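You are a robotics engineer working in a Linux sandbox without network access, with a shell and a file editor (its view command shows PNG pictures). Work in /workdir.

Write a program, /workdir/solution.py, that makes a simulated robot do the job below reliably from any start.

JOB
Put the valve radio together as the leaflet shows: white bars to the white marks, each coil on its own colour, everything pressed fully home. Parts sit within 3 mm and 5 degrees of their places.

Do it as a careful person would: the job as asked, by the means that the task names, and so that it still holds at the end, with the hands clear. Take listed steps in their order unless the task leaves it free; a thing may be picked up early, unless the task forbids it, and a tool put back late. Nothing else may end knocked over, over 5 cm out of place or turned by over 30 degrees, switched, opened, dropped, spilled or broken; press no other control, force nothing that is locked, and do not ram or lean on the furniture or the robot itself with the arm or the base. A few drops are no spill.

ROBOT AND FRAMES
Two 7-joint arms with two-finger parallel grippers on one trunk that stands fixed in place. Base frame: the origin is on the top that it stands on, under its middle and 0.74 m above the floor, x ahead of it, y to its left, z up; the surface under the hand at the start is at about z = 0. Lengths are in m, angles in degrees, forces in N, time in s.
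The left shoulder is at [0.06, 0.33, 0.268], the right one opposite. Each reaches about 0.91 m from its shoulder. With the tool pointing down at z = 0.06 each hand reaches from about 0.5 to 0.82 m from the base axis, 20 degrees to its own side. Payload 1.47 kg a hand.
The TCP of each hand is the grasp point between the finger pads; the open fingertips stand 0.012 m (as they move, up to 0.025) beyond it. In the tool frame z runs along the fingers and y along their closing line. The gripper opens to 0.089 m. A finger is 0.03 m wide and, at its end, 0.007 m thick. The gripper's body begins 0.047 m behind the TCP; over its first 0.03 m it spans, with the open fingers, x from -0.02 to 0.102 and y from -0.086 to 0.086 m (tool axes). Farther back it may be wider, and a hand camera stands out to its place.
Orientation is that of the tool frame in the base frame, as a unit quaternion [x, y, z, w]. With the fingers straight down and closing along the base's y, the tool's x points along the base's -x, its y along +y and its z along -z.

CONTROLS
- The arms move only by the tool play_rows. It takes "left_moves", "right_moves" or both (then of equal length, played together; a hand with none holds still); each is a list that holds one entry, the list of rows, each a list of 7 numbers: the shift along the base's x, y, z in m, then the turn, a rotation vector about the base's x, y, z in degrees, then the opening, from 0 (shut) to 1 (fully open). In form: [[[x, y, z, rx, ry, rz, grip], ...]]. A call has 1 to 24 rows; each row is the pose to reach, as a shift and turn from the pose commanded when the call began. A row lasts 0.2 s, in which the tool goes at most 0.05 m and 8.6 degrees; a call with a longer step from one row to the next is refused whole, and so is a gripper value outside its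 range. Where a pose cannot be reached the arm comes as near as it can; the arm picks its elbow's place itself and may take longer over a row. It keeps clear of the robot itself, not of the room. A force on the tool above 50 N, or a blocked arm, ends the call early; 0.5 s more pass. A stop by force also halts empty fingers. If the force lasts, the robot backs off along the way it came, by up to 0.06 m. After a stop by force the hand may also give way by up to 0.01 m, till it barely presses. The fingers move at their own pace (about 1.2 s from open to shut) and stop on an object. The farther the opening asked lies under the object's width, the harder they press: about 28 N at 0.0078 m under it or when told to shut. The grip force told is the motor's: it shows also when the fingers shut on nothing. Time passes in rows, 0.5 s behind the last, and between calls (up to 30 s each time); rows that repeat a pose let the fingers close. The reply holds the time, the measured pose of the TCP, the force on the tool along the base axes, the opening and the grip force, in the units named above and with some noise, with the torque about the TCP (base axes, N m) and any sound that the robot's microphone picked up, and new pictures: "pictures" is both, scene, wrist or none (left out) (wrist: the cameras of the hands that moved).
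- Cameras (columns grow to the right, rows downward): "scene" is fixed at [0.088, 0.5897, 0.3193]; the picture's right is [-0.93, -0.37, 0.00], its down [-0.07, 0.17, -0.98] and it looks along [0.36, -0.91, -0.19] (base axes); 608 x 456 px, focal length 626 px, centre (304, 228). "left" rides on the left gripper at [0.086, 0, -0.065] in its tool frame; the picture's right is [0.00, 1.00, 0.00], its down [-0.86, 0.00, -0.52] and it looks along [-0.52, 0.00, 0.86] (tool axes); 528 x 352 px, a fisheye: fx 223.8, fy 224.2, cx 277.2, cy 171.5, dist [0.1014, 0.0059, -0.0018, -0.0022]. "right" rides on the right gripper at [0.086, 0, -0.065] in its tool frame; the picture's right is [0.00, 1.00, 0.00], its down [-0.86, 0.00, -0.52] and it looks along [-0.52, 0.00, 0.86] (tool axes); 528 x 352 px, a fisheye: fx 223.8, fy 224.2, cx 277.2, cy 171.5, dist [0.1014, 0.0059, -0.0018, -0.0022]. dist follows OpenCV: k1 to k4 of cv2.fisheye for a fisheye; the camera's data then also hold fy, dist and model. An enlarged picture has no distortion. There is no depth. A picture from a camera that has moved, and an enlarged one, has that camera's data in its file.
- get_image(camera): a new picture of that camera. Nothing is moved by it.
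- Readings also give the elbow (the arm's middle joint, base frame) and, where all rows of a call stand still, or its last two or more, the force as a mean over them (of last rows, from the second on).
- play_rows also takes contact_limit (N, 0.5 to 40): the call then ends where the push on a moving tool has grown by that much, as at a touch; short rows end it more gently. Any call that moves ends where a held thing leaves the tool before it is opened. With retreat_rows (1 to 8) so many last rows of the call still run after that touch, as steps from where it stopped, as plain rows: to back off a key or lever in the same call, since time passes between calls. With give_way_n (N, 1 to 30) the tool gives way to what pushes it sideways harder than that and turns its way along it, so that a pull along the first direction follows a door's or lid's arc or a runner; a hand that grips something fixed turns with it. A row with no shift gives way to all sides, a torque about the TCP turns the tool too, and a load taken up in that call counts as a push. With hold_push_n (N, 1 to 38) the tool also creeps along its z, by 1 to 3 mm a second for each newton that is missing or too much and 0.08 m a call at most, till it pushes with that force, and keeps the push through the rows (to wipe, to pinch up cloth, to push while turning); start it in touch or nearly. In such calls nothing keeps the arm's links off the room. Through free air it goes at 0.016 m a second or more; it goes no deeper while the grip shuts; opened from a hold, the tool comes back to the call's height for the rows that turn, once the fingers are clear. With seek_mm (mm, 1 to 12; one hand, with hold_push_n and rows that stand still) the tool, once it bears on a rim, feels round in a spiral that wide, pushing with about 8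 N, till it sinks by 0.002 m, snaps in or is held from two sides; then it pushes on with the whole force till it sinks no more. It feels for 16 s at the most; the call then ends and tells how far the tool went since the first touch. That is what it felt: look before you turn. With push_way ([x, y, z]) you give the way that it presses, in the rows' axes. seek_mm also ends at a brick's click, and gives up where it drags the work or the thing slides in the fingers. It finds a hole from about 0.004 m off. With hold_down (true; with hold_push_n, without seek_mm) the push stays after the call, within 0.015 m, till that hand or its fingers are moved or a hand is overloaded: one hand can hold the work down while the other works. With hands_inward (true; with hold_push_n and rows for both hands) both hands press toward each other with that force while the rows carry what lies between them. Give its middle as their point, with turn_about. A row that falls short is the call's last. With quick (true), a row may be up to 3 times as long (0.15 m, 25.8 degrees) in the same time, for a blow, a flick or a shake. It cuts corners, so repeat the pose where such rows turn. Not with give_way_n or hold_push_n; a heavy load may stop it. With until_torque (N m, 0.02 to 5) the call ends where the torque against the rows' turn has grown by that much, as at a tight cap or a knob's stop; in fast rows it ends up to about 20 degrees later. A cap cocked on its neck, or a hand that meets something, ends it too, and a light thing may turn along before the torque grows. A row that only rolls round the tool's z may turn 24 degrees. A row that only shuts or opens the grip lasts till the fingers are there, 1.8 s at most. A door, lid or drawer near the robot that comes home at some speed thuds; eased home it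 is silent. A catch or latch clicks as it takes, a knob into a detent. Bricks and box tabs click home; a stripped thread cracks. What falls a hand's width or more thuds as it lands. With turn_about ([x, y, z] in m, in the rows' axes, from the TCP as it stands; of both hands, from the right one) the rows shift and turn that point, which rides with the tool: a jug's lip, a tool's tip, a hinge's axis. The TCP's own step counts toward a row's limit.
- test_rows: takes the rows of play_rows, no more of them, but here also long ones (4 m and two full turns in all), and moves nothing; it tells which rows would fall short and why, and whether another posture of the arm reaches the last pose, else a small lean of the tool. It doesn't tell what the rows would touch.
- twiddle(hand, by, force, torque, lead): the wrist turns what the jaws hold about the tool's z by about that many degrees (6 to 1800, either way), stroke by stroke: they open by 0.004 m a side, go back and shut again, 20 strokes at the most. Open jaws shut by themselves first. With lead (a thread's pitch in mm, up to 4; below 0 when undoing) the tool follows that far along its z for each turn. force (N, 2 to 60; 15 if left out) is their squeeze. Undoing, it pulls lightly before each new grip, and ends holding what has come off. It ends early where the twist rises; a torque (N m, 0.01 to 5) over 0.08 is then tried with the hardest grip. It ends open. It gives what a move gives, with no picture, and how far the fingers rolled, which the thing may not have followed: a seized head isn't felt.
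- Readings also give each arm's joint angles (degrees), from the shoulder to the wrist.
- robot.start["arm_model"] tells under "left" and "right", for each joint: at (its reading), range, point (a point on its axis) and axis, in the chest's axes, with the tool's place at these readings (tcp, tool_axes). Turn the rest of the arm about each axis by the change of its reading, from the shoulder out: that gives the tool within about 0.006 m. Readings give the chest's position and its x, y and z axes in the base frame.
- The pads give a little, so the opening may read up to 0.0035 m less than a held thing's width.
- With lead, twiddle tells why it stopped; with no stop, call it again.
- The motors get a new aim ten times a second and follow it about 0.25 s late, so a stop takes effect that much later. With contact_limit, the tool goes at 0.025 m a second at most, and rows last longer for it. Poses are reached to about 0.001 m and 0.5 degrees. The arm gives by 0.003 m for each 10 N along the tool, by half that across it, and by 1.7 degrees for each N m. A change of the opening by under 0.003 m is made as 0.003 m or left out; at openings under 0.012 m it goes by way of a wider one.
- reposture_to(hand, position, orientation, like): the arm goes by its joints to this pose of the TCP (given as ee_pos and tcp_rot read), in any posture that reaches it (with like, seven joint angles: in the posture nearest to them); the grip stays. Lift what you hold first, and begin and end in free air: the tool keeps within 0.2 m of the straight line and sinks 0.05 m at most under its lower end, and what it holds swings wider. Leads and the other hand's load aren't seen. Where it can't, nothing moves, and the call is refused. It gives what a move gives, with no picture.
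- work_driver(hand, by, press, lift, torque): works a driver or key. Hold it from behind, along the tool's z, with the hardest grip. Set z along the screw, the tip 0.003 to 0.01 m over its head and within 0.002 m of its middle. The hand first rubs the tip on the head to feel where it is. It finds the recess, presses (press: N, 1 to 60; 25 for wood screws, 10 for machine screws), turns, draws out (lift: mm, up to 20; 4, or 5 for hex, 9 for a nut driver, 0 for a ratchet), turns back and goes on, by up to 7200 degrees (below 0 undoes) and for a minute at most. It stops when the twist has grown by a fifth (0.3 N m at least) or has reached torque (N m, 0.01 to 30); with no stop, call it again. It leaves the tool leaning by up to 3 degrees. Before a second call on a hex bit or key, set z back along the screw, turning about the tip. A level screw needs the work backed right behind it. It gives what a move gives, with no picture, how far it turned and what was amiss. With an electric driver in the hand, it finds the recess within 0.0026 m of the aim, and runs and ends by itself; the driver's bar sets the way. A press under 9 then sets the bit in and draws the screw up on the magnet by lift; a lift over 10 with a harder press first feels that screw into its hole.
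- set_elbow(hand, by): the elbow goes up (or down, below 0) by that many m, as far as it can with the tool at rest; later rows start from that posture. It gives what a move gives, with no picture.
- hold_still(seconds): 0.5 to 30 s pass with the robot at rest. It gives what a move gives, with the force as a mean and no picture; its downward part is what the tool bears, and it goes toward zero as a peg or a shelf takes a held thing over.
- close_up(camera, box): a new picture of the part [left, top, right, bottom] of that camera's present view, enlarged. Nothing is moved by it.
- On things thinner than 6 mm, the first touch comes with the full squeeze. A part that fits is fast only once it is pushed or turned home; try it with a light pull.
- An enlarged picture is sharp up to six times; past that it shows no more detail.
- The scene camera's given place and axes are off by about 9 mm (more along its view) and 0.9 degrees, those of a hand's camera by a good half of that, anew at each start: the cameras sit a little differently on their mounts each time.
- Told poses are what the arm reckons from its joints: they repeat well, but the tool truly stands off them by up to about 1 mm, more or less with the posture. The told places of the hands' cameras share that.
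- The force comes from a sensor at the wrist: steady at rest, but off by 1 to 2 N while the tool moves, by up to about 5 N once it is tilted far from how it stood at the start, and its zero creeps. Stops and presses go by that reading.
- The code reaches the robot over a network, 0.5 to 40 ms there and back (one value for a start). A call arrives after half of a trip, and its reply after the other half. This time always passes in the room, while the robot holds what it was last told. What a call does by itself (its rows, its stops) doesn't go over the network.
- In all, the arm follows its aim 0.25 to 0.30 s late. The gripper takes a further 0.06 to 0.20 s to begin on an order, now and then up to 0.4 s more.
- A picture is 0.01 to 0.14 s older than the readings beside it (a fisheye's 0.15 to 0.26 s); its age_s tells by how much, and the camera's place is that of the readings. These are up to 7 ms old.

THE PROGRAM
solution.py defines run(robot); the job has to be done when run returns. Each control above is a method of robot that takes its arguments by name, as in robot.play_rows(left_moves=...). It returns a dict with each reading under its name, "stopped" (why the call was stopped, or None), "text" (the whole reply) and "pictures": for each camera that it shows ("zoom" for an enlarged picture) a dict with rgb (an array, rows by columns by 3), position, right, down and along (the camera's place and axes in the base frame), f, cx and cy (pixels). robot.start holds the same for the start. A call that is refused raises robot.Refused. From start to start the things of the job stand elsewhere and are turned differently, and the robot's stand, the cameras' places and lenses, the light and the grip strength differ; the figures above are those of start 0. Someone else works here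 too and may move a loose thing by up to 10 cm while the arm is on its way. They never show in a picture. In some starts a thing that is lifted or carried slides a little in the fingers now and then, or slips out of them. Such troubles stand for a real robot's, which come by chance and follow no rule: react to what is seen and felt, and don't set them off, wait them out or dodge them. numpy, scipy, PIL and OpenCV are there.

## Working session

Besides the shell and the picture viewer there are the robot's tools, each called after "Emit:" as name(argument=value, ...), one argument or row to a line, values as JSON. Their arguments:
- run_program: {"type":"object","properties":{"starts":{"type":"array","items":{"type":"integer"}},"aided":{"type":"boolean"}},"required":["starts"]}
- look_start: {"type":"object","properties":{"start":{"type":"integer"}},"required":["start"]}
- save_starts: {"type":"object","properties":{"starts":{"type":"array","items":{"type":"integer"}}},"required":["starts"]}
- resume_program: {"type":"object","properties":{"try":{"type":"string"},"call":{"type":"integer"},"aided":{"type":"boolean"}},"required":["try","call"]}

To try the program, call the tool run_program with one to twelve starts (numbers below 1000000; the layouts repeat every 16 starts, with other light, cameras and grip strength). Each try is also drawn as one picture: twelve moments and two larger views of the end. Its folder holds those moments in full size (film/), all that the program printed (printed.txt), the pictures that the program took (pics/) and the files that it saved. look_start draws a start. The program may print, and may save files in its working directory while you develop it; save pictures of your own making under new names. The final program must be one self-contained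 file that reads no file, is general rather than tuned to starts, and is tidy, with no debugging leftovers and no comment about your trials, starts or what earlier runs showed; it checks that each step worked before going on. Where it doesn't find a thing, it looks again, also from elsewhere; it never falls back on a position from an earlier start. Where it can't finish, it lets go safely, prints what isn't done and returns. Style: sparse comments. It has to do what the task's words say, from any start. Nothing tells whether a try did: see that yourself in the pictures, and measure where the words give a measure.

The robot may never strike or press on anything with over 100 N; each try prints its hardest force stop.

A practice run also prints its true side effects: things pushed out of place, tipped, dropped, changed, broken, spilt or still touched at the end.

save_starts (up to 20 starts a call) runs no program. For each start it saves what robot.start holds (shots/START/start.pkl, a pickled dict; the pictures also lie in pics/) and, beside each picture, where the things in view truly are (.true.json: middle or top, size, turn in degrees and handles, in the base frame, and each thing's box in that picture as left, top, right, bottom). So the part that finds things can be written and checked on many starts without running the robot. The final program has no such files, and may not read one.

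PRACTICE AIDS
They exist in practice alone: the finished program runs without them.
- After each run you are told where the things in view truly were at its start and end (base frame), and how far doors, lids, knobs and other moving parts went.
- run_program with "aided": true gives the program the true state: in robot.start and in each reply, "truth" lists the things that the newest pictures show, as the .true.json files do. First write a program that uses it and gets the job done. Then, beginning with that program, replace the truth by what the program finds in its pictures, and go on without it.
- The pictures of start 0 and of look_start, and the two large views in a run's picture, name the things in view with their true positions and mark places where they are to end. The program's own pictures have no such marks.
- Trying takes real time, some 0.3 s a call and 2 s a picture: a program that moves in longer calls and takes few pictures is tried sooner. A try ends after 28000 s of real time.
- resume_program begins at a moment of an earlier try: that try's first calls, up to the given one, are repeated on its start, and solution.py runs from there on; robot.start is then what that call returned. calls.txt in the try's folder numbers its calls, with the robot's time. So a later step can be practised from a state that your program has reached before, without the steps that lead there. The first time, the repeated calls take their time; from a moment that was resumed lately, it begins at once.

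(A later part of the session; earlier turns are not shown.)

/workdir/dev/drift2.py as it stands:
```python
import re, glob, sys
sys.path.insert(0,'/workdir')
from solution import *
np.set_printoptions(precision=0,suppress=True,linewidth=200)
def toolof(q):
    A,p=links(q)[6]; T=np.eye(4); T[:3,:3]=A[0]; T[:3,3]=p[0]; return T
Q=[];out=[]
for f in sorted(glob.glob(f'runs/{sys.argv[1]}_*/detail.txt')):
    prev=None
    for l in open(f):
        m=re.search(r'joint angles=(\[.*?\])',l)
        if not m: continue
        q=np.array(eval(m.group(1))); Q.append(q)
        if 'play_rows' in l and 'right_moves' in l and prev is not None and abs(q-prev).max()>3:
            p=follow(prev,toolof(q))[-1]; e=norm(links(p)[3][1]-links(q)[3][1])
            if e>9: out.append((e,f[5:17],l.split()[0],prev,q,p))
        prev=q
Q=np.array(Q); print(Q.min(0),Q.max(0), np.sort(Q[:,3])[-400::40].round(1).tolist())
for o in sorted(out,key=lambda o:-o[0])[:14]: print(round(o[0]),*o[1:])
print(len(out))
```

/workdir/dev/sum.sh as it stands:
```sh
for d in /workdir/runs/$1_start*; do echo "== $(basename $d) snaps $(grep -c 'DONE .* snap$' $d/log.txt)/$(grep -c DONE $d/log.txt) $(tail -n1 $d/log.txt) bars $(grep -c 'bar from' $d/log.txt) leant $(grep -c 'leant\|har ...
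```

Emit:
run_program(
  starts=[96,97,98,99,100,101,102,103,104,106,107,110],
)

```text
start 96: the program ran to its end; ended at 971 s after 752 calls; force stops 1, the hardest at 50 N; side effects: none; picture: runs/026_start96/film.png
truly, at the start (base frame, m): radio chassis middle [0.323, -0.065, 0.028], turned -90.0 degrees; small valve middle [0.346, -0.267, 0.055], turned 88.0 degrees; small valve middle [0.341, -0.392, 0.055], turned 88.0 degrees; small valve middle [0.339, -0.452, 0.055], turned 88.0 degrees; big valve middle [0.344, -0.329, 0.068], turned 88.0 degrees; red coil middle [0.282, -0.326, 0.042], turned 88.0 degrees; green coil middle [0.277, -0.45, 0.042], turned 88.0 degrees; screening can middle [0.415, -0.368, 0.037], turned 90.0 degrees; screening can middle [0.497, -0.447, 0.037], turned 92.0 degrees; brown crystal middle [0.279, -0.39, 0.03], turned 88.0 degrees; yellow voltage plug middle [0.284, -0.264, 0.025], turned 88.0 degrees; small cream knob middle [0.414, -0.236, 0.01], turned 113.0 degrees; big black knob middle [0.41, -0.302, 0.01], turned 92.0 degrees; small cream knob middle [0.461, -0.205, 0.01], turned 63.0 degrees; valve block middle [0.311, -0.358, 0.01], turned -92.0 degrees; leaflet middle [0.604, -0.177, 0.133], turned -86.0 degrees
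truly, at the end (base frame, m): radio chassis middle [0.323, -0.065, 0.028], turned -90.0 degrees; small valve middle [0.378, 0.038, 0.08], turned 90.0 degrees; small valve middle [0.378, -0.094, 0.08], turned 90.0 degrees; small valve middle [0.378, -0.028, 0.08], turned 90.0 degrees; big valve middle [0.377, -0.164, 0.093], turned 90.0 degrees; red coil middle [0.323, 0.03, 0.072], turned 90.0 degrees; green coil middle [0.323, -0.047, 0.072], turned 90.0 degrees; screening can middle [0.323, 0.03, 0.079], turned 85.0 degrees; screening can middle [0.323, -0.047, 0.079], turned 143.0 degrees; brown crystal middle [0.323, -0.115, 0.055], turned -90.0 degrees; yellow voltage plug middle [0.323, -0.17, 0.05], turned -90.0 degrees; small cream knob middle [0.266, -0.163, 0.055], turned 165.0 degrees; big black knob middle [0.266, -0.077, 0.055], turned 93.0 degrees; small cream knob middle [0.266, 0.027, 0.055], turned 163.0 degrees; teal cell middle [0.27, 0.242, 0.038], turned 160.0 degrees; teal cell middle [0.27, 0.2, 0.038], turned 90.0 degrees

start 97: the program ran to its end; ended at 924 s after 732 calls; force stops 2, the hardest at 50 N; side effects: none; picture: runs/026_start97/film.png
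truly, at the start (base frame, m): radio chassis middle [0.323, -0.065, 0.028], turned -90.0 degrees; small valve middle [0.296, -0.281, 0.055], turned 90.0 degrees; small valve middle [0.295, -0.407, 0.055], turned 90.0 degrees; small valve middle [0.295, -0.467, 0.055], turned 90.0 degrees; big valve middle [0.296, -0.343, 0.068], turned 90.0 degrees; red coil middle [0.234, -0.343, 0.042], turned 90.0 degrees; green coil middle [0.233, -0.467, 0.042], turned 90.0 degrees; screening can middle [0.449, -0.384, 0.037], turned 100.0 degrees; screening can middle [0.438, -0.469, 0.037], turned 63.0 degrees; brown crystal middle [0.233, -0.407, 0.03], turned 90.0 degrees; yellow voltage plug middle [0.234, -0.281, 0.025], turned 90.0 degrees; small cream knob middle [0.374, -0.241, 0.01], turned 103.0 degrees; big black knob middle [0.427, -0.295, 0.01], turned 84.0 degrees; small cream knob middle [0.467, -0.134, 0.01], turned 55.0 degrees; leaflet middle [0.608, -0.135, 0.133], turned -90.0 degrees; valve block middle [0.265, -0.374, 0.01], turned -90.0 degrees
truly, at the end (base frame, m): radio chassis middle [0.323, -0.065, 0.028], turned -90.0 degrees; small valve middle [0.378, 0.038, 0.08], turned 90.0 degrees; small valve middle [0.378, -0.028, 0.08], turned 90.0 degrees; small valve middle [0.378, -0.094, 0.08], turned 90.0 degrees; big valve middle [0.378, -0.164, 0.093], turned 90.0 degrees; red coil middle [0.323, 0.03, 0.072], turned 90.0 degrees; screening can middle [0.323, 0.03, 0.079], turned 100.0 degrees; screening can middle [0.323, -0.047, 0.079], turned 72.0 degrees; brown crystal middle [0.323, -0.115, 0.055], turned -90.0 degrees; yellow voltage plug middle [0.323, -0.17, 0.05], turned -90.0 degrees; small cream knob middle [0.266, -0.163, 0.055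], turned -154.0 degrees; big black knob middle [0.266, -0.077, 0.055], turned 83.0 degrees; small cream knob middle [0.266, 0.027, 0.055], turned 158.0 degrees; teal cell middle [0.27, 0.242, 0.038], turned 160.0 degrees; teal cell middle [0.27, 0.2, 0.038], turned 90.0 degrees; teal cell middle [0.316, 0.242, 0.038], turned -60.0 degrees

start 98: the program ran to its end; ended at 942 s after 741 calls; force stops 0; side effects: none; picture: runs/026_start98/film.png
truly, at the start (base frame, m): radio chassis middle [0.323, -0.065, 0.028], turned -90.0 degrees; small valve middle [0.302, -0.261, 0.055], turned 88.0 degrees; small valve middle [0.299, -0.387, 0.055], turned 88.0 degrees; small valve middle [0.298, -0.447, 0.055], turned 88.0 degrees; big valve middle [0.301, -0.323, 0.068], turned 88.0 degrees; red coil middle [0.239, -0.322, 0.042], turned 88.0 degrees; green coil middle [0.236, -0.446, 0.042], turned 88.0 degrees; screening can middle [0.411, -0.384, 0.037], turned 94.0 degrees; screening can middle [0.38, -0.455, 0.037], turned 76.0 degrees; brown crystal middle [0.237, -0.386, 0.03], turned 88.0 degrees; yellow voltage plug middle [0.24, -0.26, 0.025], turned 88.0 degrees; small cream knob middle [0.398, -0.238, 0.01], turned 92.0 degrees; big black knob middle [0.405, -0.299, 0.01], turned 82.0 degrees; small cream knob middle [0.47, -0.168, 0.01], turned 91.0 degrees; leaflet middle [0.596, -0.243, 0.133], turned -89.0 degrees; valve block middle [0.269, -0.354, 0.01], turned -92.0 degrees
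truly, at the end (base frame, m): radio chassis middle [0.323, -0.065, 0.028], turned -90.0 degrees; small valve middle [0.378, 0.038, 0.08], turned 90.0 degrees; small valve middle [0.378, -0.094, 0.08], turned 90.0 degrees; small valve middle [0.378, -0.028, 0.08], turned 90.0 degrees; big valve middle [0.378, -0.164, 0.093], turned 90.0 degrees; red coil middle [0.323, 0.03, 0.072], turned 90.0 degrees; screening can middle [0.323, 0.03, 0.079], turned 93.0 degrees; screening can middle [0.323, -0.047, 0.079], turned 126.0 degrees; brown crystal middle [0.323, -0.115, 0.055], turned -90.0 degrees; yellow voltage plug middle [0.323, -0.17, 0.05], turned -90.0 degrees; small cream knob middle [0.266, 0.027, 0.055], turned 172.0 degrees; big black knob middle [0.266, -0.077, 0.055], turned 90.0 degrees; small cream knob middle [0.266, -0.163, 0.055], turned 123.0 degrees; teal cell middle [0.27, 0.242, 0.038], turned 160.0 degrees; teal cell middle [0.27, 0.2, 0.038], turned 90.0 degrees; teal cell middle [0.316, 0.242, 0.038], turned -60.0 degrees

start 99: the program ran to its end; ended at 1004 s after 756 calls; force stops 1, the hardest at 50 N; side effects: none; picture: runs/026_start99/film.png
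truly, at the start (base frame, m): radio chassis middle [0.273, -0.215, 0.028], turned -90.0 degrees; small valve middle [0.145, -0.429, 0.055], turned 118.0 degrees; small valve middle [0.203, -0.54, 0.055], turned 118.0 degrees; small valve middle [0.23, -0.594, 0.055], turned 118.0 degrees; big valve middle [0.173, -0.484, 0.068], turned 118.0 degrees; red coil middle [0.118, -0.512, 0.042], turned 118.0 degrees; green coil middle [0.175, -0.622, 0.042], turned 118.0 degrees; screening can middle [0.313, -0.461, 0.037], turned 88.0 degrees; screening can middle [0.411, -0.577, 0.037], turned 79.0 degrees; brown crystal middle [0.148, -0.569, 0.03], turned 118.0 degrees; yellow voltage plug middle [0.09, -0.457, 0.025], turned 118.0 degrees; small cream knob middle [0.409, -0.276, 0.01], turned 105.0 degrees; big black knob middle [0.387, -0.449, 0.01], turned 60.0 degrees; small cream knob middle [0.408, -0.374, 0.01], turned 66.0 degrees; green contact board middle [0.36, 0.05, 0.021], turned -90.0 degrees; board rest middle [0.36, 0.05, 0.007], turned -90.0 degrees
truly, at the end (base frame, m): radio chassis middle [0.273, -0.215, 0.028], turned -90.0 degrees; small valve middle [0.328, -0.244, 0.08], turned 90.0 degrees; small valve middle [0.328, -0.178, 0.08], turned 90.0 degrees; small valve middle [0.328, -0.112, 0.08], turned 90.0 degrees; big valve middle [0.328, -0.314, 0.093], turned 90.0 degrees; screening can middle [0.273, -0.12, 0.079], turned 83.0 degrees; screening can middle [0.273, -0.197, 0.079], turned 79.0 degrees; brown crystal middle [0.273, -0.265, 0.055], turned -90.0 degrees; yellow voltage plug middle [0.273, -0.32, 0.05], turned 90.0 degrees; small cream knob middle [0.216, -0.313, 0.055], turned 94.0 degrees; big black knob middle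 [0.216, -0.227, 0.055], turned 136.0 degrees; small cream knob middle [0.216, -0.123, 0.055], turned 66.0 degrees; teal cell middle [0.22, 0.092, 0.038], turned 160.0 degrees; teal cell middle [0.22, 0.05, 0.038], turned 90.0 degrees; teal cell middle [0.266, 0.092, 0.038], turned -60.0 degrees; teal cell middle [0.266, 0.05, 0.038], turned 80.0 degrees

start 100: the program ran to its end; ended at 977 s after 749 calls; force stops 0; side effects: none; picture: runs/026_start100/film.png
truly, at the start (base frame, m): radio chassis middle [0.323, -0.165, 0.028], turned -90.0 degrees; small valve middle [0.29, -0.417, 0.055], turned 65.0 degrees; small valve middle [0.236, -0.531, 0.055], turned 65.0 degrees; small valve middle [0.211, -0.585, 0.055], turned 65.0 degrees; big valve middle [0.264, -0.473, 0.068], turned 65.0 degrees; red coil middle [0.207, -0.447, 0.042], turned 65.0 degrees; green coil middle [0.155, -0.559, 0.042], turned 65.0 degrees; screening can middle [0.453, -0.473, 0.037], turned 91.0 degrees; screening can middle [0.445, -0.584, 0.037], turned 121.0 degrees; brown crystal middle [0.18, -0.505, 0.03], turned 65.0 degrees; yellow voltage plug middle [0.234, -0.391, 0.025], turned 65.0 degrees; small cream knob middle [0.457, -0.268, 0.01], turned 78.0 degrees; big black knob middle [0.384, -0.45, 0.01], turned 66.0 degrees; small cream knob middle [0.44, -0.344, 0.01], turned 121.0 degrees; teal cell middle [0.316, 0.058, 0.038], turned 10.0 degrees; teal cell middle [0.27, 0.058, 0.038], turned -130.0 degrees
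truly, at the end (base frame, m): radio chassis middle [0.323, -0.165, 0.028], turned -90.0 degrees; small valve middle [0.378, -0.062, 0.08], turned 90.0 degrees; small valve middle [0.378, -0.128, 0.08], turned 90.0 degrees; small valve middle [0.377, -0.194, 0.08], turned 90.0 degrees; big valve middle [0.377, -0.264, 0.093], turned 90.0 degrees; red coil middle [0.323, -0.07, 0.072], turned 90.0 degrees; screening can middle [0.323, -0.07, 0.079], turned 91.0 degrees; screening can middle [0.323, -0.147, 0.079], turned 122.0 degrees; brown crystal middle [0.322, -0.215, 0.055], turned -90.0 degrees; yellow voltage plug middle [0.322, -0.27, 0.05], turned -90.0 degrees; small cream knob middle [0.265, -0.263, 0.055], turned 86.0 degrees; big black knob middle [0.266, -0.177, 0.055], turned 59.0 degrees; small cream knob middle [0.266, -0.073, 0.055], turned 122.0 degrees; teal cell middle [0.27, 0.142, 0.038], turned 160.0 degrees; teal cell middle [0.27, 0.1, 0.038], turned 90.0 degrees; teal cell middle [0.316, 0.142, 0.038], turned -60.0 degrees

start 101: the program ran to its end; ended at 989 s after 780 calls; force stops 0; side effects: none; picture: runs/026_start101/film.png
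truly, at the start (base frame, m): radio chassis middle [0.323, -0.065, 0.028], turned -90.0 degrees; small valve middle [0.219, -0.294, 0.055], turned 103.0 degrees; small valve middle [0.248, -0.417, 0.055], turned 103.0 degrees; small valve middle [0.262, -0.475, 0.055], turned 103.0 degrees; big valve middle [0.233, -0.355, 0.068], turned 103.0 degrees; red coil middle [0.173, -0.369, 0.042], turned 103.0 degrees; green coil middle [0.202, -0.49, 0.042], turned 103.0 degrees; screening can middle [0.356, -0.341, 0.037], turned 122.0 degrees; screening can middle [0.389, -0.467, 0.037], turned 75.0 degrees; brown crystal middle [0.188, -0.431, 0.03], turned 103.0 degrees; yellow voltage plug middle [0.159, -0.309, 0.025], turned 103.0 degrees; small cream knob middle [0.332, -0.275, 0.01], turned 118.0 degrees; big black knob middle [0.454, -0.317, 0.01], turned 86.0 degrees; small cream knob middle [0.439, -0.169, 0.01], turned 83.0 degrees; leaflet middle [0.602, -0.125, 0.133], turned -88.0 degrees; teal cell middle [0.316, 0.158, 0.038], turned 10.0 degrees
truly, at the end (base frame, m): radio chassis middle [0.323, -0.065, 0.028], turned -90.0 degrees; small valve middle [0.378, -0.094, 0.08], turned 90.0 degrees; small valve middle [0.378, -0.028, 0.08], turned 90.0 degrees; small valve middle [0.378, 0.038, 0.08], turned 90.0 degrees; big valve middle [0.378, -0.164, 0.093], turned 90.0 degrees; red coil middle [0.323, 0.03, 0.072], turned 90.0 degrees; screening can middle [0.323, 0.03, 0.079], turned 127.0 degrees; screening can middle [0.323, -0.047, 0.079], turned 145.0 degrees; brown crystal middle [0.323, -0.115, 0.055], turned -90.0 degrees; yellow voltage plug middle [0.323, -0.17, 0.05], turned -90.0 degrees; small cream knob middle [0.266, 0.027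, 0.055], turned 120.0 degrees; big black knob middle [0.266, -0.077, 0.055], turned 86.0 degrees; small cream knob middle [0.266, -0.163, 0.055], turned 96.0 degrees; teal cell middle [0.27, 0.242, 0.038], turned 160.0 degrees; teal cell middle [0.27, 0.2, 0.038], turned 90.0 degrees; teal cell middle [0.316, 0.242, 0.038], turned -60.0 degrees

start 102: the program ran to its end; ended at 934 s after 727 calls; force stops 0; side effects: none; picture: runs/026_start102/film.png
truly, at the start (base frame, m): radio chassis middle [0.323, -0.065, 0.028], turned -90.0 degrees; small valve middle [0.288, -0.308, 0.055], turned 82.0 degrees; small valve middle [0.269, -0.432, 0.055], turned 82.0 degrees; small valve middle [0.261, -0.492, 0.055], turned 82.0 degrees; big valve middle [0.279, -0.369, 0.068], turned 82.0 degrees; red coil middle [0.217, -0.36, 0.042], turned 82.0 degrees; green coil middle [0.199, -0.483, 0.042], turned 82.0 degrees; screening can middle [0.464, -0.359, 0.037], turned 86.0 degrees; screening can middle [0.368, -0.362, 0.037], turned 99.0 degrees; brown crystal middle [0.208, -0.424, 0.03], turned 82.0 degrees; yellow voltage plug middle [0.226, -0.299, 0.025], turned 82.0 degrees; small cream knob middle [0.368, -0.3, 0.01], turned 84.0 degrees; big black knob middle [0.455, -0.182, 0.01], turned 100.0 degrees; small cream knob middle [0.438, -0.24, 0.01], turned 81.0 degrees; leaflet middle [0.617, -0.197, 0.133], turned -93.0 degrees; teal cell middle [0.316, 0.158, 0.038], turned 10.0 degrees
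truly, at the end (base frame, m): radio chassis middle [0.323, -0.065, 0.028], turned -90.0 degrees; small valve middle [0.378, 0.038, 0.08], turned 90.0 degrees; small valve middle [0.378, -0.028, 0.08], turned 90.0 degrees; small valve middle [0.378, -0.094, 0.08], turned 90.0 degrees; big valve middle [0.378, -0.164, 0.093], turned 90.0 degrees; red coil middle [0.323, 0.03, 0.072], turned 90.0 degrees; green coil middle [0.323, -0.047, 0.072], turned 90.0 degrees; screening can middle [0.323, -0.047, 0.079], turned 106.0 degrees; screening can middle [0.323, 0.03, 0.079], turned 99.0 degrees; brown crystal middle [0.323, -0.115, 0.055], turned -90.0 degrees; yellow voltage plug middle [0.323, -0.17, 0.05], turned -90.0 degrees; small cream knob middle [0.266, -0.163, 0.055], turned 136.0 degrees; big black knob middle [0.266, -0.077, 0.055], turned 110.0 degrees; small cream knob middle [0.266, 0.027, 0.055], turned 80.0 degrees; teal cell middle [0.27, 0.242, 0.038], turned 160.0 degrees; teal cell middle [0.27, 0.2, 0.038], turned 90.0 degrees

start 103: the program ran to its end; ended at 972 s after 758 calls; force stops 0; side effects: none; picture: runs/026_start103/film.png
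truly, at the start (base frame, m): radio chassis middle [0.323, -0.065, 0.028], turned -90.0 degrees; small valve middle [0.305, -0.294, 0.055], turned 71.0 degrees; small valve middle [0.264, -0.413, 0.055], turned 71.0 degrees; small valve middle [0.245, -0.47, 0.055], turned 71.0 degrees; big valve middle [0.285, -0.352, 0.068], turned 71.0 degrees; red coil middle [0.226, -0.332, 0.042], turned 71.0 degrees; green coil middle [0.186, -0.45, 0.042], turned 71.0 degrees; screening can middle [0.441, -0.383, 0.037], turned 69.0 degrees; screening can middle [0.425, -0.483, 0.037], turned 81.0 degrees; brown crystal middle [0.206, -0.393, 0.03], turned 71.0 degrees; yellow voltage plug middle [0.246, -0.274, 0.025], turned 71.0 degrees; small cream knob middle [0.451, -0.11, 0.01], turned 110.0 degrees; big black knob middle [0.407, -0.309, 0.01], turned 121.0 degrees; small cream knob middle [0.465, -0.293, 0.01], turned 85.0 degrees; valve block middle [0.246, -0.372, 0.01], turned -109.0 degrees; teal cell middle [0.316, 0.158, 0.038], turned 10.0 degrees
truly, at the end (base frame, m): radio chassis middle [0.323, -0.065, 0.028], turned -90.0 degrees; small valve middle [0.378, 0.038, 0.08], turned 90.0 degrees; small valve middle [0.378, -0.094, 0.08], turned 90.0 degrees; small valve middle [0.378, -0.028, 0.08], turned 90.0 degrees; big valve middle [0.378, -0.164, 0.093], turned 90.0 degrees; red coil middle [0.323, 0.03, 0.072], turned 90.0 degrees; screening can middle [0.323, 0.03, 0.079], turned 69.0 degrees; screening can middle [0.323, -0.047, 0.079], turned 68.0 degrees; brown crystal middle [0.323, -0.115, 0.055], turned -90.0 degrees; yellow voltage plug middle [0.323, -0.17, 0.05], turned -90.0 degrees; small cream knob middle [0.266, -0.163, 0.055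], turned 119.0 degrees; big black knob middle [0.266, -0.077, 0.055], turned 121.0 degrees; small cream knob middle [0.266, 0.027, 0.055], turned -180.0 degrees; teal cell middle [0.27, 0.242, 0.038], turned 160.0 degrees; teal cell middle [0.27, 0.2, 0.038], turned 90.0 degrees; teal cell middle [0.316, 0.242, 0.038], turned -60.0 degrees

start 104: the program ran to its end; ended at 1008 s after 786 calls; force stops 1, the hardest at 50 N; side effects: none; picture: runs/026_start104/film.png
truly, at the start (base frame, m): radio chassis middle [0.323, -0.065, 0.028], turned -90.0 degrees; small valve middle [0.343, -0.285, 0.055], turned 91.0 degrees; small valve middle [0.345, -0.411, 0.055], turned 91.0 degrees; small valve middle [0.347, -0.471, 0.055], turned 91.0 degrees; big valve middle [0.344, -0.347, 0.068], turned 91.0 degrees; red coil middle [0.282, -0.348, 0.042], turned 91.0 degrees; green coil middle [0.285, -0.472, 0.042], turned 91.0 degrees; screening can middle [0.434, -0.363, 0.037], turned 80.0 degrees; screening can middle [0.481, -0.445, 0.037], turned 114.0 degrees; brown crystal middle [0.283, -0.412, 0.03], turned 91.0 degrees; yellow voltage plug middle [0.281, -0.286, 0.025], turned 91.0 degrees; small cream knob middle [0.457, -0.133, 0.01], turned 61.0 degrees; big black knob middle [0.43, -0.288, 0.01], turned 90.0 degrees; small cream knob middle [0.408, -0.233, 0.01], turned 75.0 degrees; leaflet middle [0.609, -0.141, 0.133], turned -94.0 degrees; teal cell middle [0.316, 0.158, 0.038], turned 10.0 degrees
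truly, at the end (base frame, m): radio chassis middle [0.323, -0.065, 0.028], turned -90.0 degrees; small valve middle [0.378, 0.038, 0.08], turned 90.0 degrees; small valve middle [0.378, -0.028, 0.08], turned 90.0 degrees; small valve middle [0.378, -0.094, 0.08], turned 90.0 degrees; big valve middle [0.378, -0.164, 0.093], turned 90.0 degrees; red coil middle [0.323, 0.03, 0.072], turned 90.0 degrees; green coil middle [0.323, -0.047, 0.072], turned 90.0 degrees; screening can middle [0.323, 0.03, 0.079], turned 109.0 degrees; screening can middle [0.323, -0.047, 0.079], turned 95.0 degrees; brown crystal middle [0.323, -0.115, 0.055], turned 90.0 degrees; yellow voltage plug middle [0.323, -0.17, 0.05], turned -90.0 degrees; small cream knob middle [0.266, 0.027, 0.055], turned 59.0 degrees; big black knob middle [0.266, -0.077, 0.055], turned 90.0 degrees; small cream knob middle [0.266, -0.163, 0.055], turned -145.0 degrees; teal cell middle [0.27, 0.242, 0.038], turned 160.0 degrees; teal cell middle [0.27, 0.2, 0.038], turned 90.0 degrees

start 106: the program ran to its end; ended at 940 s after 737 calls; force stops 2, the hardest at 50 N; side effects: none; picture: runs/026_start106/film.png
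truly, at the start (base frame, m): radio chassis middle [0.323, -0.065, 0.028], turned -90.0 degrees; small valve middle [0.343, -0.281, 0.055], turned 85.0 degrees; small valve middle [0.331, -0.407, 0.055], turned 85.0 degrees; small valve middle [0.326, -0.466, 0.055], turned 85.0 degrees; big valve middle [0.337, -0.343, 0.068], turned 85.0 degrees; red coil middle [0.275, -0.337, 0.042], turned 85.0 degrees; green coil middle [0.264, -0.461, 0.042], turned 85.0 degrees; screening can middle [0.42, -0.38, 0.037], turned 64.0 degrees; screening can middle [0.503, -0.474, 0.037], turned 93.0 degrees; brown crystal middle [0.27, -0.401, 0.03], turned 85.0 degrees; yellow voltage plug middle [0.281, -0.276, 0.025], turned 85.0 degrees; small cream knob middle [0.449, -0.183, 0.01], turned 84.0 degrees; big black knob middle [0.438, -0.299, 0.01], turned 89.0 degrees; small cream knob middle [0.424, -0.25, 0.01], turned 101.0 degrees; leaflet middle [0.597, -0.18, 0.133], turned -92.0 degrees; valve block middle [0.304, -0.371, 0.01], turned -95.0 degrees
truly, at the end (base frame, m): radio chassis middle [0.323, -0.065, 0.028], turned -90.0 degrees; small valve middle [0.378, 0.038, 0.08], turned 90.0 degrees; small valve middle [0.378, -0.028, 0.08], turned 90.0 degrees; small valve middle [0.378, -0.094, 0.08], turned 90.0 degrees; big valve middle [0.378, -0.164, 0.093], turned 90.0 degrees; red coil middle [0.323, 0.03, 0.072], turned 90.0 degrees; green coil middle [0.323, -0.047, 0.072], turned 90.0 degrees; screening can middle [0.323, 0.03, 0.079], turned 64.0 degrees; screening can middle [0.323, -0.047, 0.079], turned 64.0 degrees; brown crystal middle [0.323, -0.115, 0.055], turned -90.0 degrees; yellow voltage plug middle [0.323, -0.17, 0.05], turned -90.0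 degrees; small cream knob middle [0.266, 0.027, 0.055], turned 164.0 degrees; big black knob middle [0.266, -0.077, 0.055], turned 92.0 degrees; small cream knob middle [0.266, -0.163, 0.055], turned -99.0 degrees; teal cell middle [0.27, 0.242, 0.038], turned 160.0 degrees; teal cell middle [0.27, 0.2, 0.038], turned 90.0 degrees

start 107: the program ran to its end; ended at 1025 s after 754 calls; force stops 0; side effects: none; picture: runs/026_start107/film.png
truly, at the start (base frame, m): radio chassis middle [0.273, -0.215, 0.028], turned -90.0 degrees; small valve middle [0.122, -0.43, 0.055], turned 113.0 degrees; small valve middle [0.172, -0.546, 0.055], turned 113.0 degrees; small valve middle [0.195, -0.601, 0.055], turned 113.0 degrees; big valve middle [0.146, -0.487, 0.068], turned 113.0 degrees; red coil middle [0.089, -0.512, 0.042], turned 113.0 degrees; green coil middle [0.138, -0.625, 0.042], turned 113.0 degrees; screening can middle [0.389, -0.522, 0.037], turned 77.0 degrees; screening can middle [0.37, -0.629, 0.037], turned 71.0 degrees; brown crystal middle [0.115, -0.57, 0.03], turned 113.0 degrees; yellow voltage plug middle [0.065, -0.455, 0.025], turned 113.0 degrees; small cream knob middle [0.341, -0.389, 0.01], turned 74.0 degrees; big black knob middle [0.294, -0.506, 0.01], turned 95.0 degrees; small cream knob middle [0.292, -0.401, 0.01], turned 109.0 degrees; green contact board middle [0.36, 0.05, 0.021], turned -90.0 degrees; valve block middle [0.13, -0.528, 0.01], turned -67.0 degrees
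truly, at the end (base frame, m): radio chassis middle [0.273, -0.215, 0.028], turned -90.0 degrees; small valve middle [0.328, -0.244, 0.08], turned 90.0 degrees; small valve middle [0.328, -0.178, 0.08], turned 90.0 degrees; small valve middle [0.328, -0.112, 0.08], turned 90.0 degrees; big valve middle [0.328, -0.314, 0.093], turned 90.0 degrees; screening can middle [0.273, -0.12, 0.079], turned 75.0 degrees; screening can middle [0.273, -0.197, 0.079], turned 131.0 degrees; brown crystal middle [0.273, -0.265, 0.055], turned -90.0 degrees; yellow voltage plug middle [0.273, -0.32, 0.05], turned 90.0 degrees; small cream knob middle [0.216, -0.313, 0.055], turned 55.0 degrees; big black knob middle [0.216, -0.227, 0.055], turned 175.0 degrees; small cream knob middle [0.216, -0.123, 0.055], turned 115.0 degrees; teal cell middle [0.22, 0.092, 0.038], turned 160.0 degrees; teal cell middle [0.22, 0.05, 0.038], turned 90.0 degrees; teal cell middle [0.266, 0.092, 0.038], turned -60.0 degrees; teal cell middle [0.266, 0.05, 0.038], turned 80.0 degrees

start 110: the program ran to its end; ended at 961 s after 718 calls; force stops 2, the hardest at 59 N; side effects: none; picture: runs/026_start110/film.png
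truly, at the start (base frame, m): radio chassis middle [0.273, -0.215, 0.028], turned -90.0 degrees; small valve middle [0.107, -0.439, 0.055], turned 121.0 degrees; small valve middle [0.172, -0.547, 0.055], turned 121.0 degrees; small valve middle [0.203, -0.598, 0.055], turned 121.0 degrees; big valve middle [0.139, -0.492, 0.068], turned 121.0 degrees; red coil middle [0.086, -0.524, 0.042], turned 121.0 degrees; green coil middle [0.15, -0.63, 0.042], turned 121.0 degrees; screening can middle [0.306, -0.451, 0.037], turned 67.0 degrees; screening can middle [0.325, -0.598, 0.037], turned 68.0 degrees; brown crystal middle [0.119, -0.579, 0.03], turned 121.0 degrees; yellow voltage plug middle [0.054, -0.471, 0.025], turned 121.0 degrees; small cream knob middle [0.401, -0.348, 0.01], turned 101.0 degrees; big black knob middle [0.374, -0.471, 0.01], turned 82.0 degrees; small cream knob middle [0.38, -0.41, 0.01], turned 117.0 degrees; teal cell middle [0.266, 0.008, 0.038], turned 10.0 degrees; green contact board middle [0.36, 0.05, 0.021], turned -90.0 degrees
truly, at the end (base frame, m): radio chassis middle [0.273, -0.215, 0.028], turned -90.0 degrees; small valve middle [0.328, -0.244, 0.08], turned 90.0 degrees; small valve middle [0.328, -0.178, 0.08], turned 90.0 degrees; small valve middle [0.328, -0.112, 0.08], turned 90.0 degrees; big valve middle [0.328, -0.314, 0.093], turned 90.0 degrees; screening can middle [0.273, -0.12, 0.079], turned 67.0 degrees; screening can middle [0.273, -0.197, 0.079], turned 69.0 degrees; brown crystal middle [0.273, -0.265, 0.055], turned -90.0 degrees; yellow voltage plug middle [0.273, -0.32, 0.05], turned 90.0 degrees; small cream knob middle [0.216, -0.313, 0.055], turned 110.0 degrees; big black knob middle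 [0.216, -0.227, 0.055], turned 143.0 degrees; small cream knob middle [0.216, -0.123, 0.055], turned 123.0 degrees; teal cell middle [0.22, 0.092, 0.038], turned 160.0 degrees; teal cell middle [0.22, 0.05, 0.038], turned 90.0 degrees; teal cell middle [0.266, 0.092, 0.038], turned -60.0 degrees; teal cell middle [0.266, 0.05, 0.038], turned 80.0 degrees
```

```bash
cd /workdir; sh dev/sum.sh 026 | sed 's/026_start//; s/calls.*bars/bars/'; python dev/drift2.py 026; grep -h 'stopped' runs/026_start110/detail.txt | grep -v 'touch\|contact_limit' | cut -c1-520 | sed 's/tcp_rot.*contact_force//'; cat dev/margins.py | head -5; python dev/margins.py 026 | tail -14 | cut -c1-200
```

```text
== 100 snaps 13/13 bars 0 leant 0 room 29.0
TROUBLE it is not where it was 426;
== 101 snaps 13/13 bars 0 leant 0 room 23.0
 MISSED 10.47629518352953;
== 102 snaps 13/13 bars 0 leant 0 room 25.0
== 103 snaps 13/13 bars 0 leant 0 room 25.0
 MISSED 13.21347518412091;
== 104 snaps 13/13 bars 0 leant 0 room 25.0
TROUBLE it is not where it was 388; MISSED 7.000266362448926;
== 106 snaps 13/13 bars 0 leant 0 room 23.0
TROUBLE it is not where it was 631;
== 107 snaps 13/13 bars 1 leant 0 room 27.0
 not in reach; not in reach;
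== 110 snaps 13/13 bars 0 leant 0 room 27.0
== 96 snaps 13/13 bars 0 leant 0 room 26.0
== 97 snaps 13/13 bars 0 leant 0 room 23.0
== 98 snaps 13/13 bars 0 leant 0 room 23.0
== 99 snaps 13/13 bars 1 leant 0 room 27.0
TROUBLE it is not where it was 596;
[ -81.  -95.  -67.   94.  -57.   15. -157.] [ 89.  28.  70. 179.  31. 118. 160.] [173.3, 173.4, 173.6, 173.8, 174.2, 174.4, 174.7, 175.1, 175.4, 175.9]
0
190 play_rows {'right_moves': ([-0.0008, -0.0002, -0.002, 0.0, 0.0, 0.0, 0.0], 2)} -> ee_pos=[0.328, -0.2445, 0.1517] =[-0.5, 0.2, 1.0] ft_torque=[-0.03, 0.04, 0.0] width=0.0 joint angles=[17.5, -33.2, 0.1, 160.2, 0.3, 52.7, 107.6] 274.9 ['heard: snap', 'stops so far: 1, the hardest at 50 N', 'stopped in row 2 (right hand): the force on the tool passed its limit at 50 N (the readings are from after the stop); the commanded pose is now the measured one']
570 play_rows {'right_moves': ([0.0007, 0.0003, -0.002, 0.0, 0.0, 0.0, 0.0], 2)} -> ee_pos=[0.2746, -0.3272, 0.089] =[-0.5, -0.3, 2.9] ft_torque=[0.0, 0.09, 0.01] width=0.0 joint angles=[4.4, -37.9, -19.2, 173.4, 2.8, 48.5, 152.8] 759.2 ['heard: snap', 'stops so far: 2, the hardest at 59 N', 'stopped in row 1 (right hand): the force on the tool passed its limit at 59 N (the readings are from after the stop); the commanded pose is now the measured one']
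import re,glob,sys,collections,numpy as np
W={'small valve':3,'can':2,'cream knob':2}
lo=collections.defaultdict(list); hi=collections.defaultdict(list); M=collections.defaultdict(list)
for f in sorted(glob.glob(f'/workdir/runs/{sys.argv[1]}_*/log.txt')):
    seen=set(); tag=f.split('/')[-2][4:]; kind=NoneTraceback (most recent call last):
  File "/workdir/dev/margins.py", line 9, in <module>
    seen.add(m[1]); s=[x[0] for x in eval(m[2])]; n=W.get(m[1],1); lo[m[1]].append((min(s[:n]),tag)); hi[m[1]]+=[(x,tag) for x in s[n:n+1]]
                                                                                    ~~~^^^^^^^
ValueError: min() iterable argument is empty
```

```bash
cd /workdir && ls v | tr '\n' ' '; ls runs/002_start0/pics runs/003_start0/pics | tr '\n' ' ' | cut -c1-900
```

```text
a.png all_left.png all_right.png all_scene.png b.png show.png top.png ls: cannot access 'runs/002_start0/pics': No such file or directory
ls: cannot access 'runs/003_start0/pics': No such file or directory
```

View /workdir/runs/026_start101/film.png

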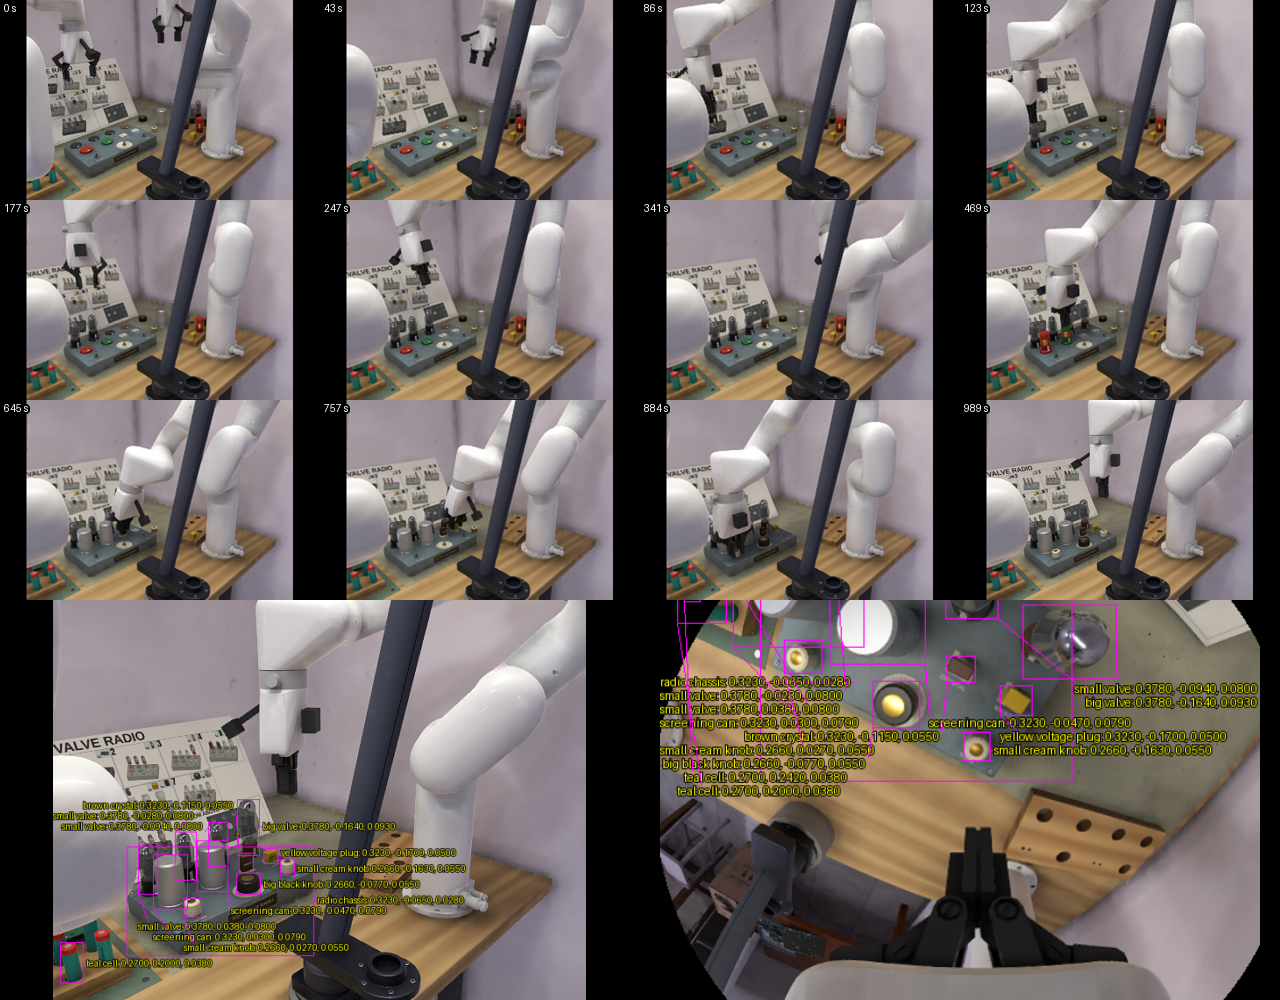

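```bash
cd /workdir && ls && ls src && cat mkfinal.py && cat mk.sh && wc -l src/*.py solution.py
```

```text
dev
mk.sh
mkf.sh
mkfinal.py
pics
runs
shots
solution.py
src
src_019
src_021
src_024
src_026
start0
v
a_geom.py
b_robot.py
c_view.py
d_shape.py
e_fit.py
f_find.py
g_job.py
y_fault.py
z_dbg.py
import glob,re,ast
out=[]
for f in sorted(glob.glob('/workdir/src/[a-w]_*.py')):
    out+=[l for l in open(f) if not re.match(r'\s*(dbg|keep)\(',l) and '# dbg' not in l]
s=''.join(out).rstrip()+'\n'
for a,b in [('Refused as refusal:','Refused:'),('except Trouble as trouble:','except Trouble:'),('score, self.rack = max(racks, key=lambda rack: rack[0])','self.rack = max(racks, key=lambda rack: rack[0])[1]')]:
    assert s.count(a)==1,a; s=s.replace(a,b)
assert 'dbg' not in s and 'keep(' not in s and 'truth' not in s and '.info' not in s
open('/workdir/solution.py','w').write(s)
tree=ast.parse(s)
for fn in ast.walk(tree):
    if isinstance(fn,(ast.FunctionDef,ast.Module)):
        names=[n for n in ast.walk(fn) if isinstance(n,ast.Name)]
        st={n.id for n in names if isinstance(n.ctx,ast.Store)}|({a.arg for a in fn.args.args} if hasattr(fn,'args') else set())
        un=st-{n.id for n in names if isinstance(n.ctx,ast.Load)}-{'_','self'}
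        if un: print('unused in',getattr(fn,'name','module'),un)
for n in re.findall(r'(?:def|class) (\w+)',s):
    if len(re.findall(rf'\b{n}\b',s))<2: print('unused def',n)
print(len(s.splitlines()),'lines; long:',[i+1 for i,l in enumerate(s.splitlines()) if len(l)>120])
cd /workdir; cat src/[a-w]_*.py src/z_dbg.py > solution.py; python -c "import solution"
    98 src/a_geom.py
   290 src/b_robot.py
    48 src/c_view.py
   185 src/d_shape.py
   179 src/e_fit.py
   148 src/f_find.py
   746 src/g_job.py
    31 src/y_fault.py
    47 src/z_dbg.py
  1741 solution.py
  3513 total
```

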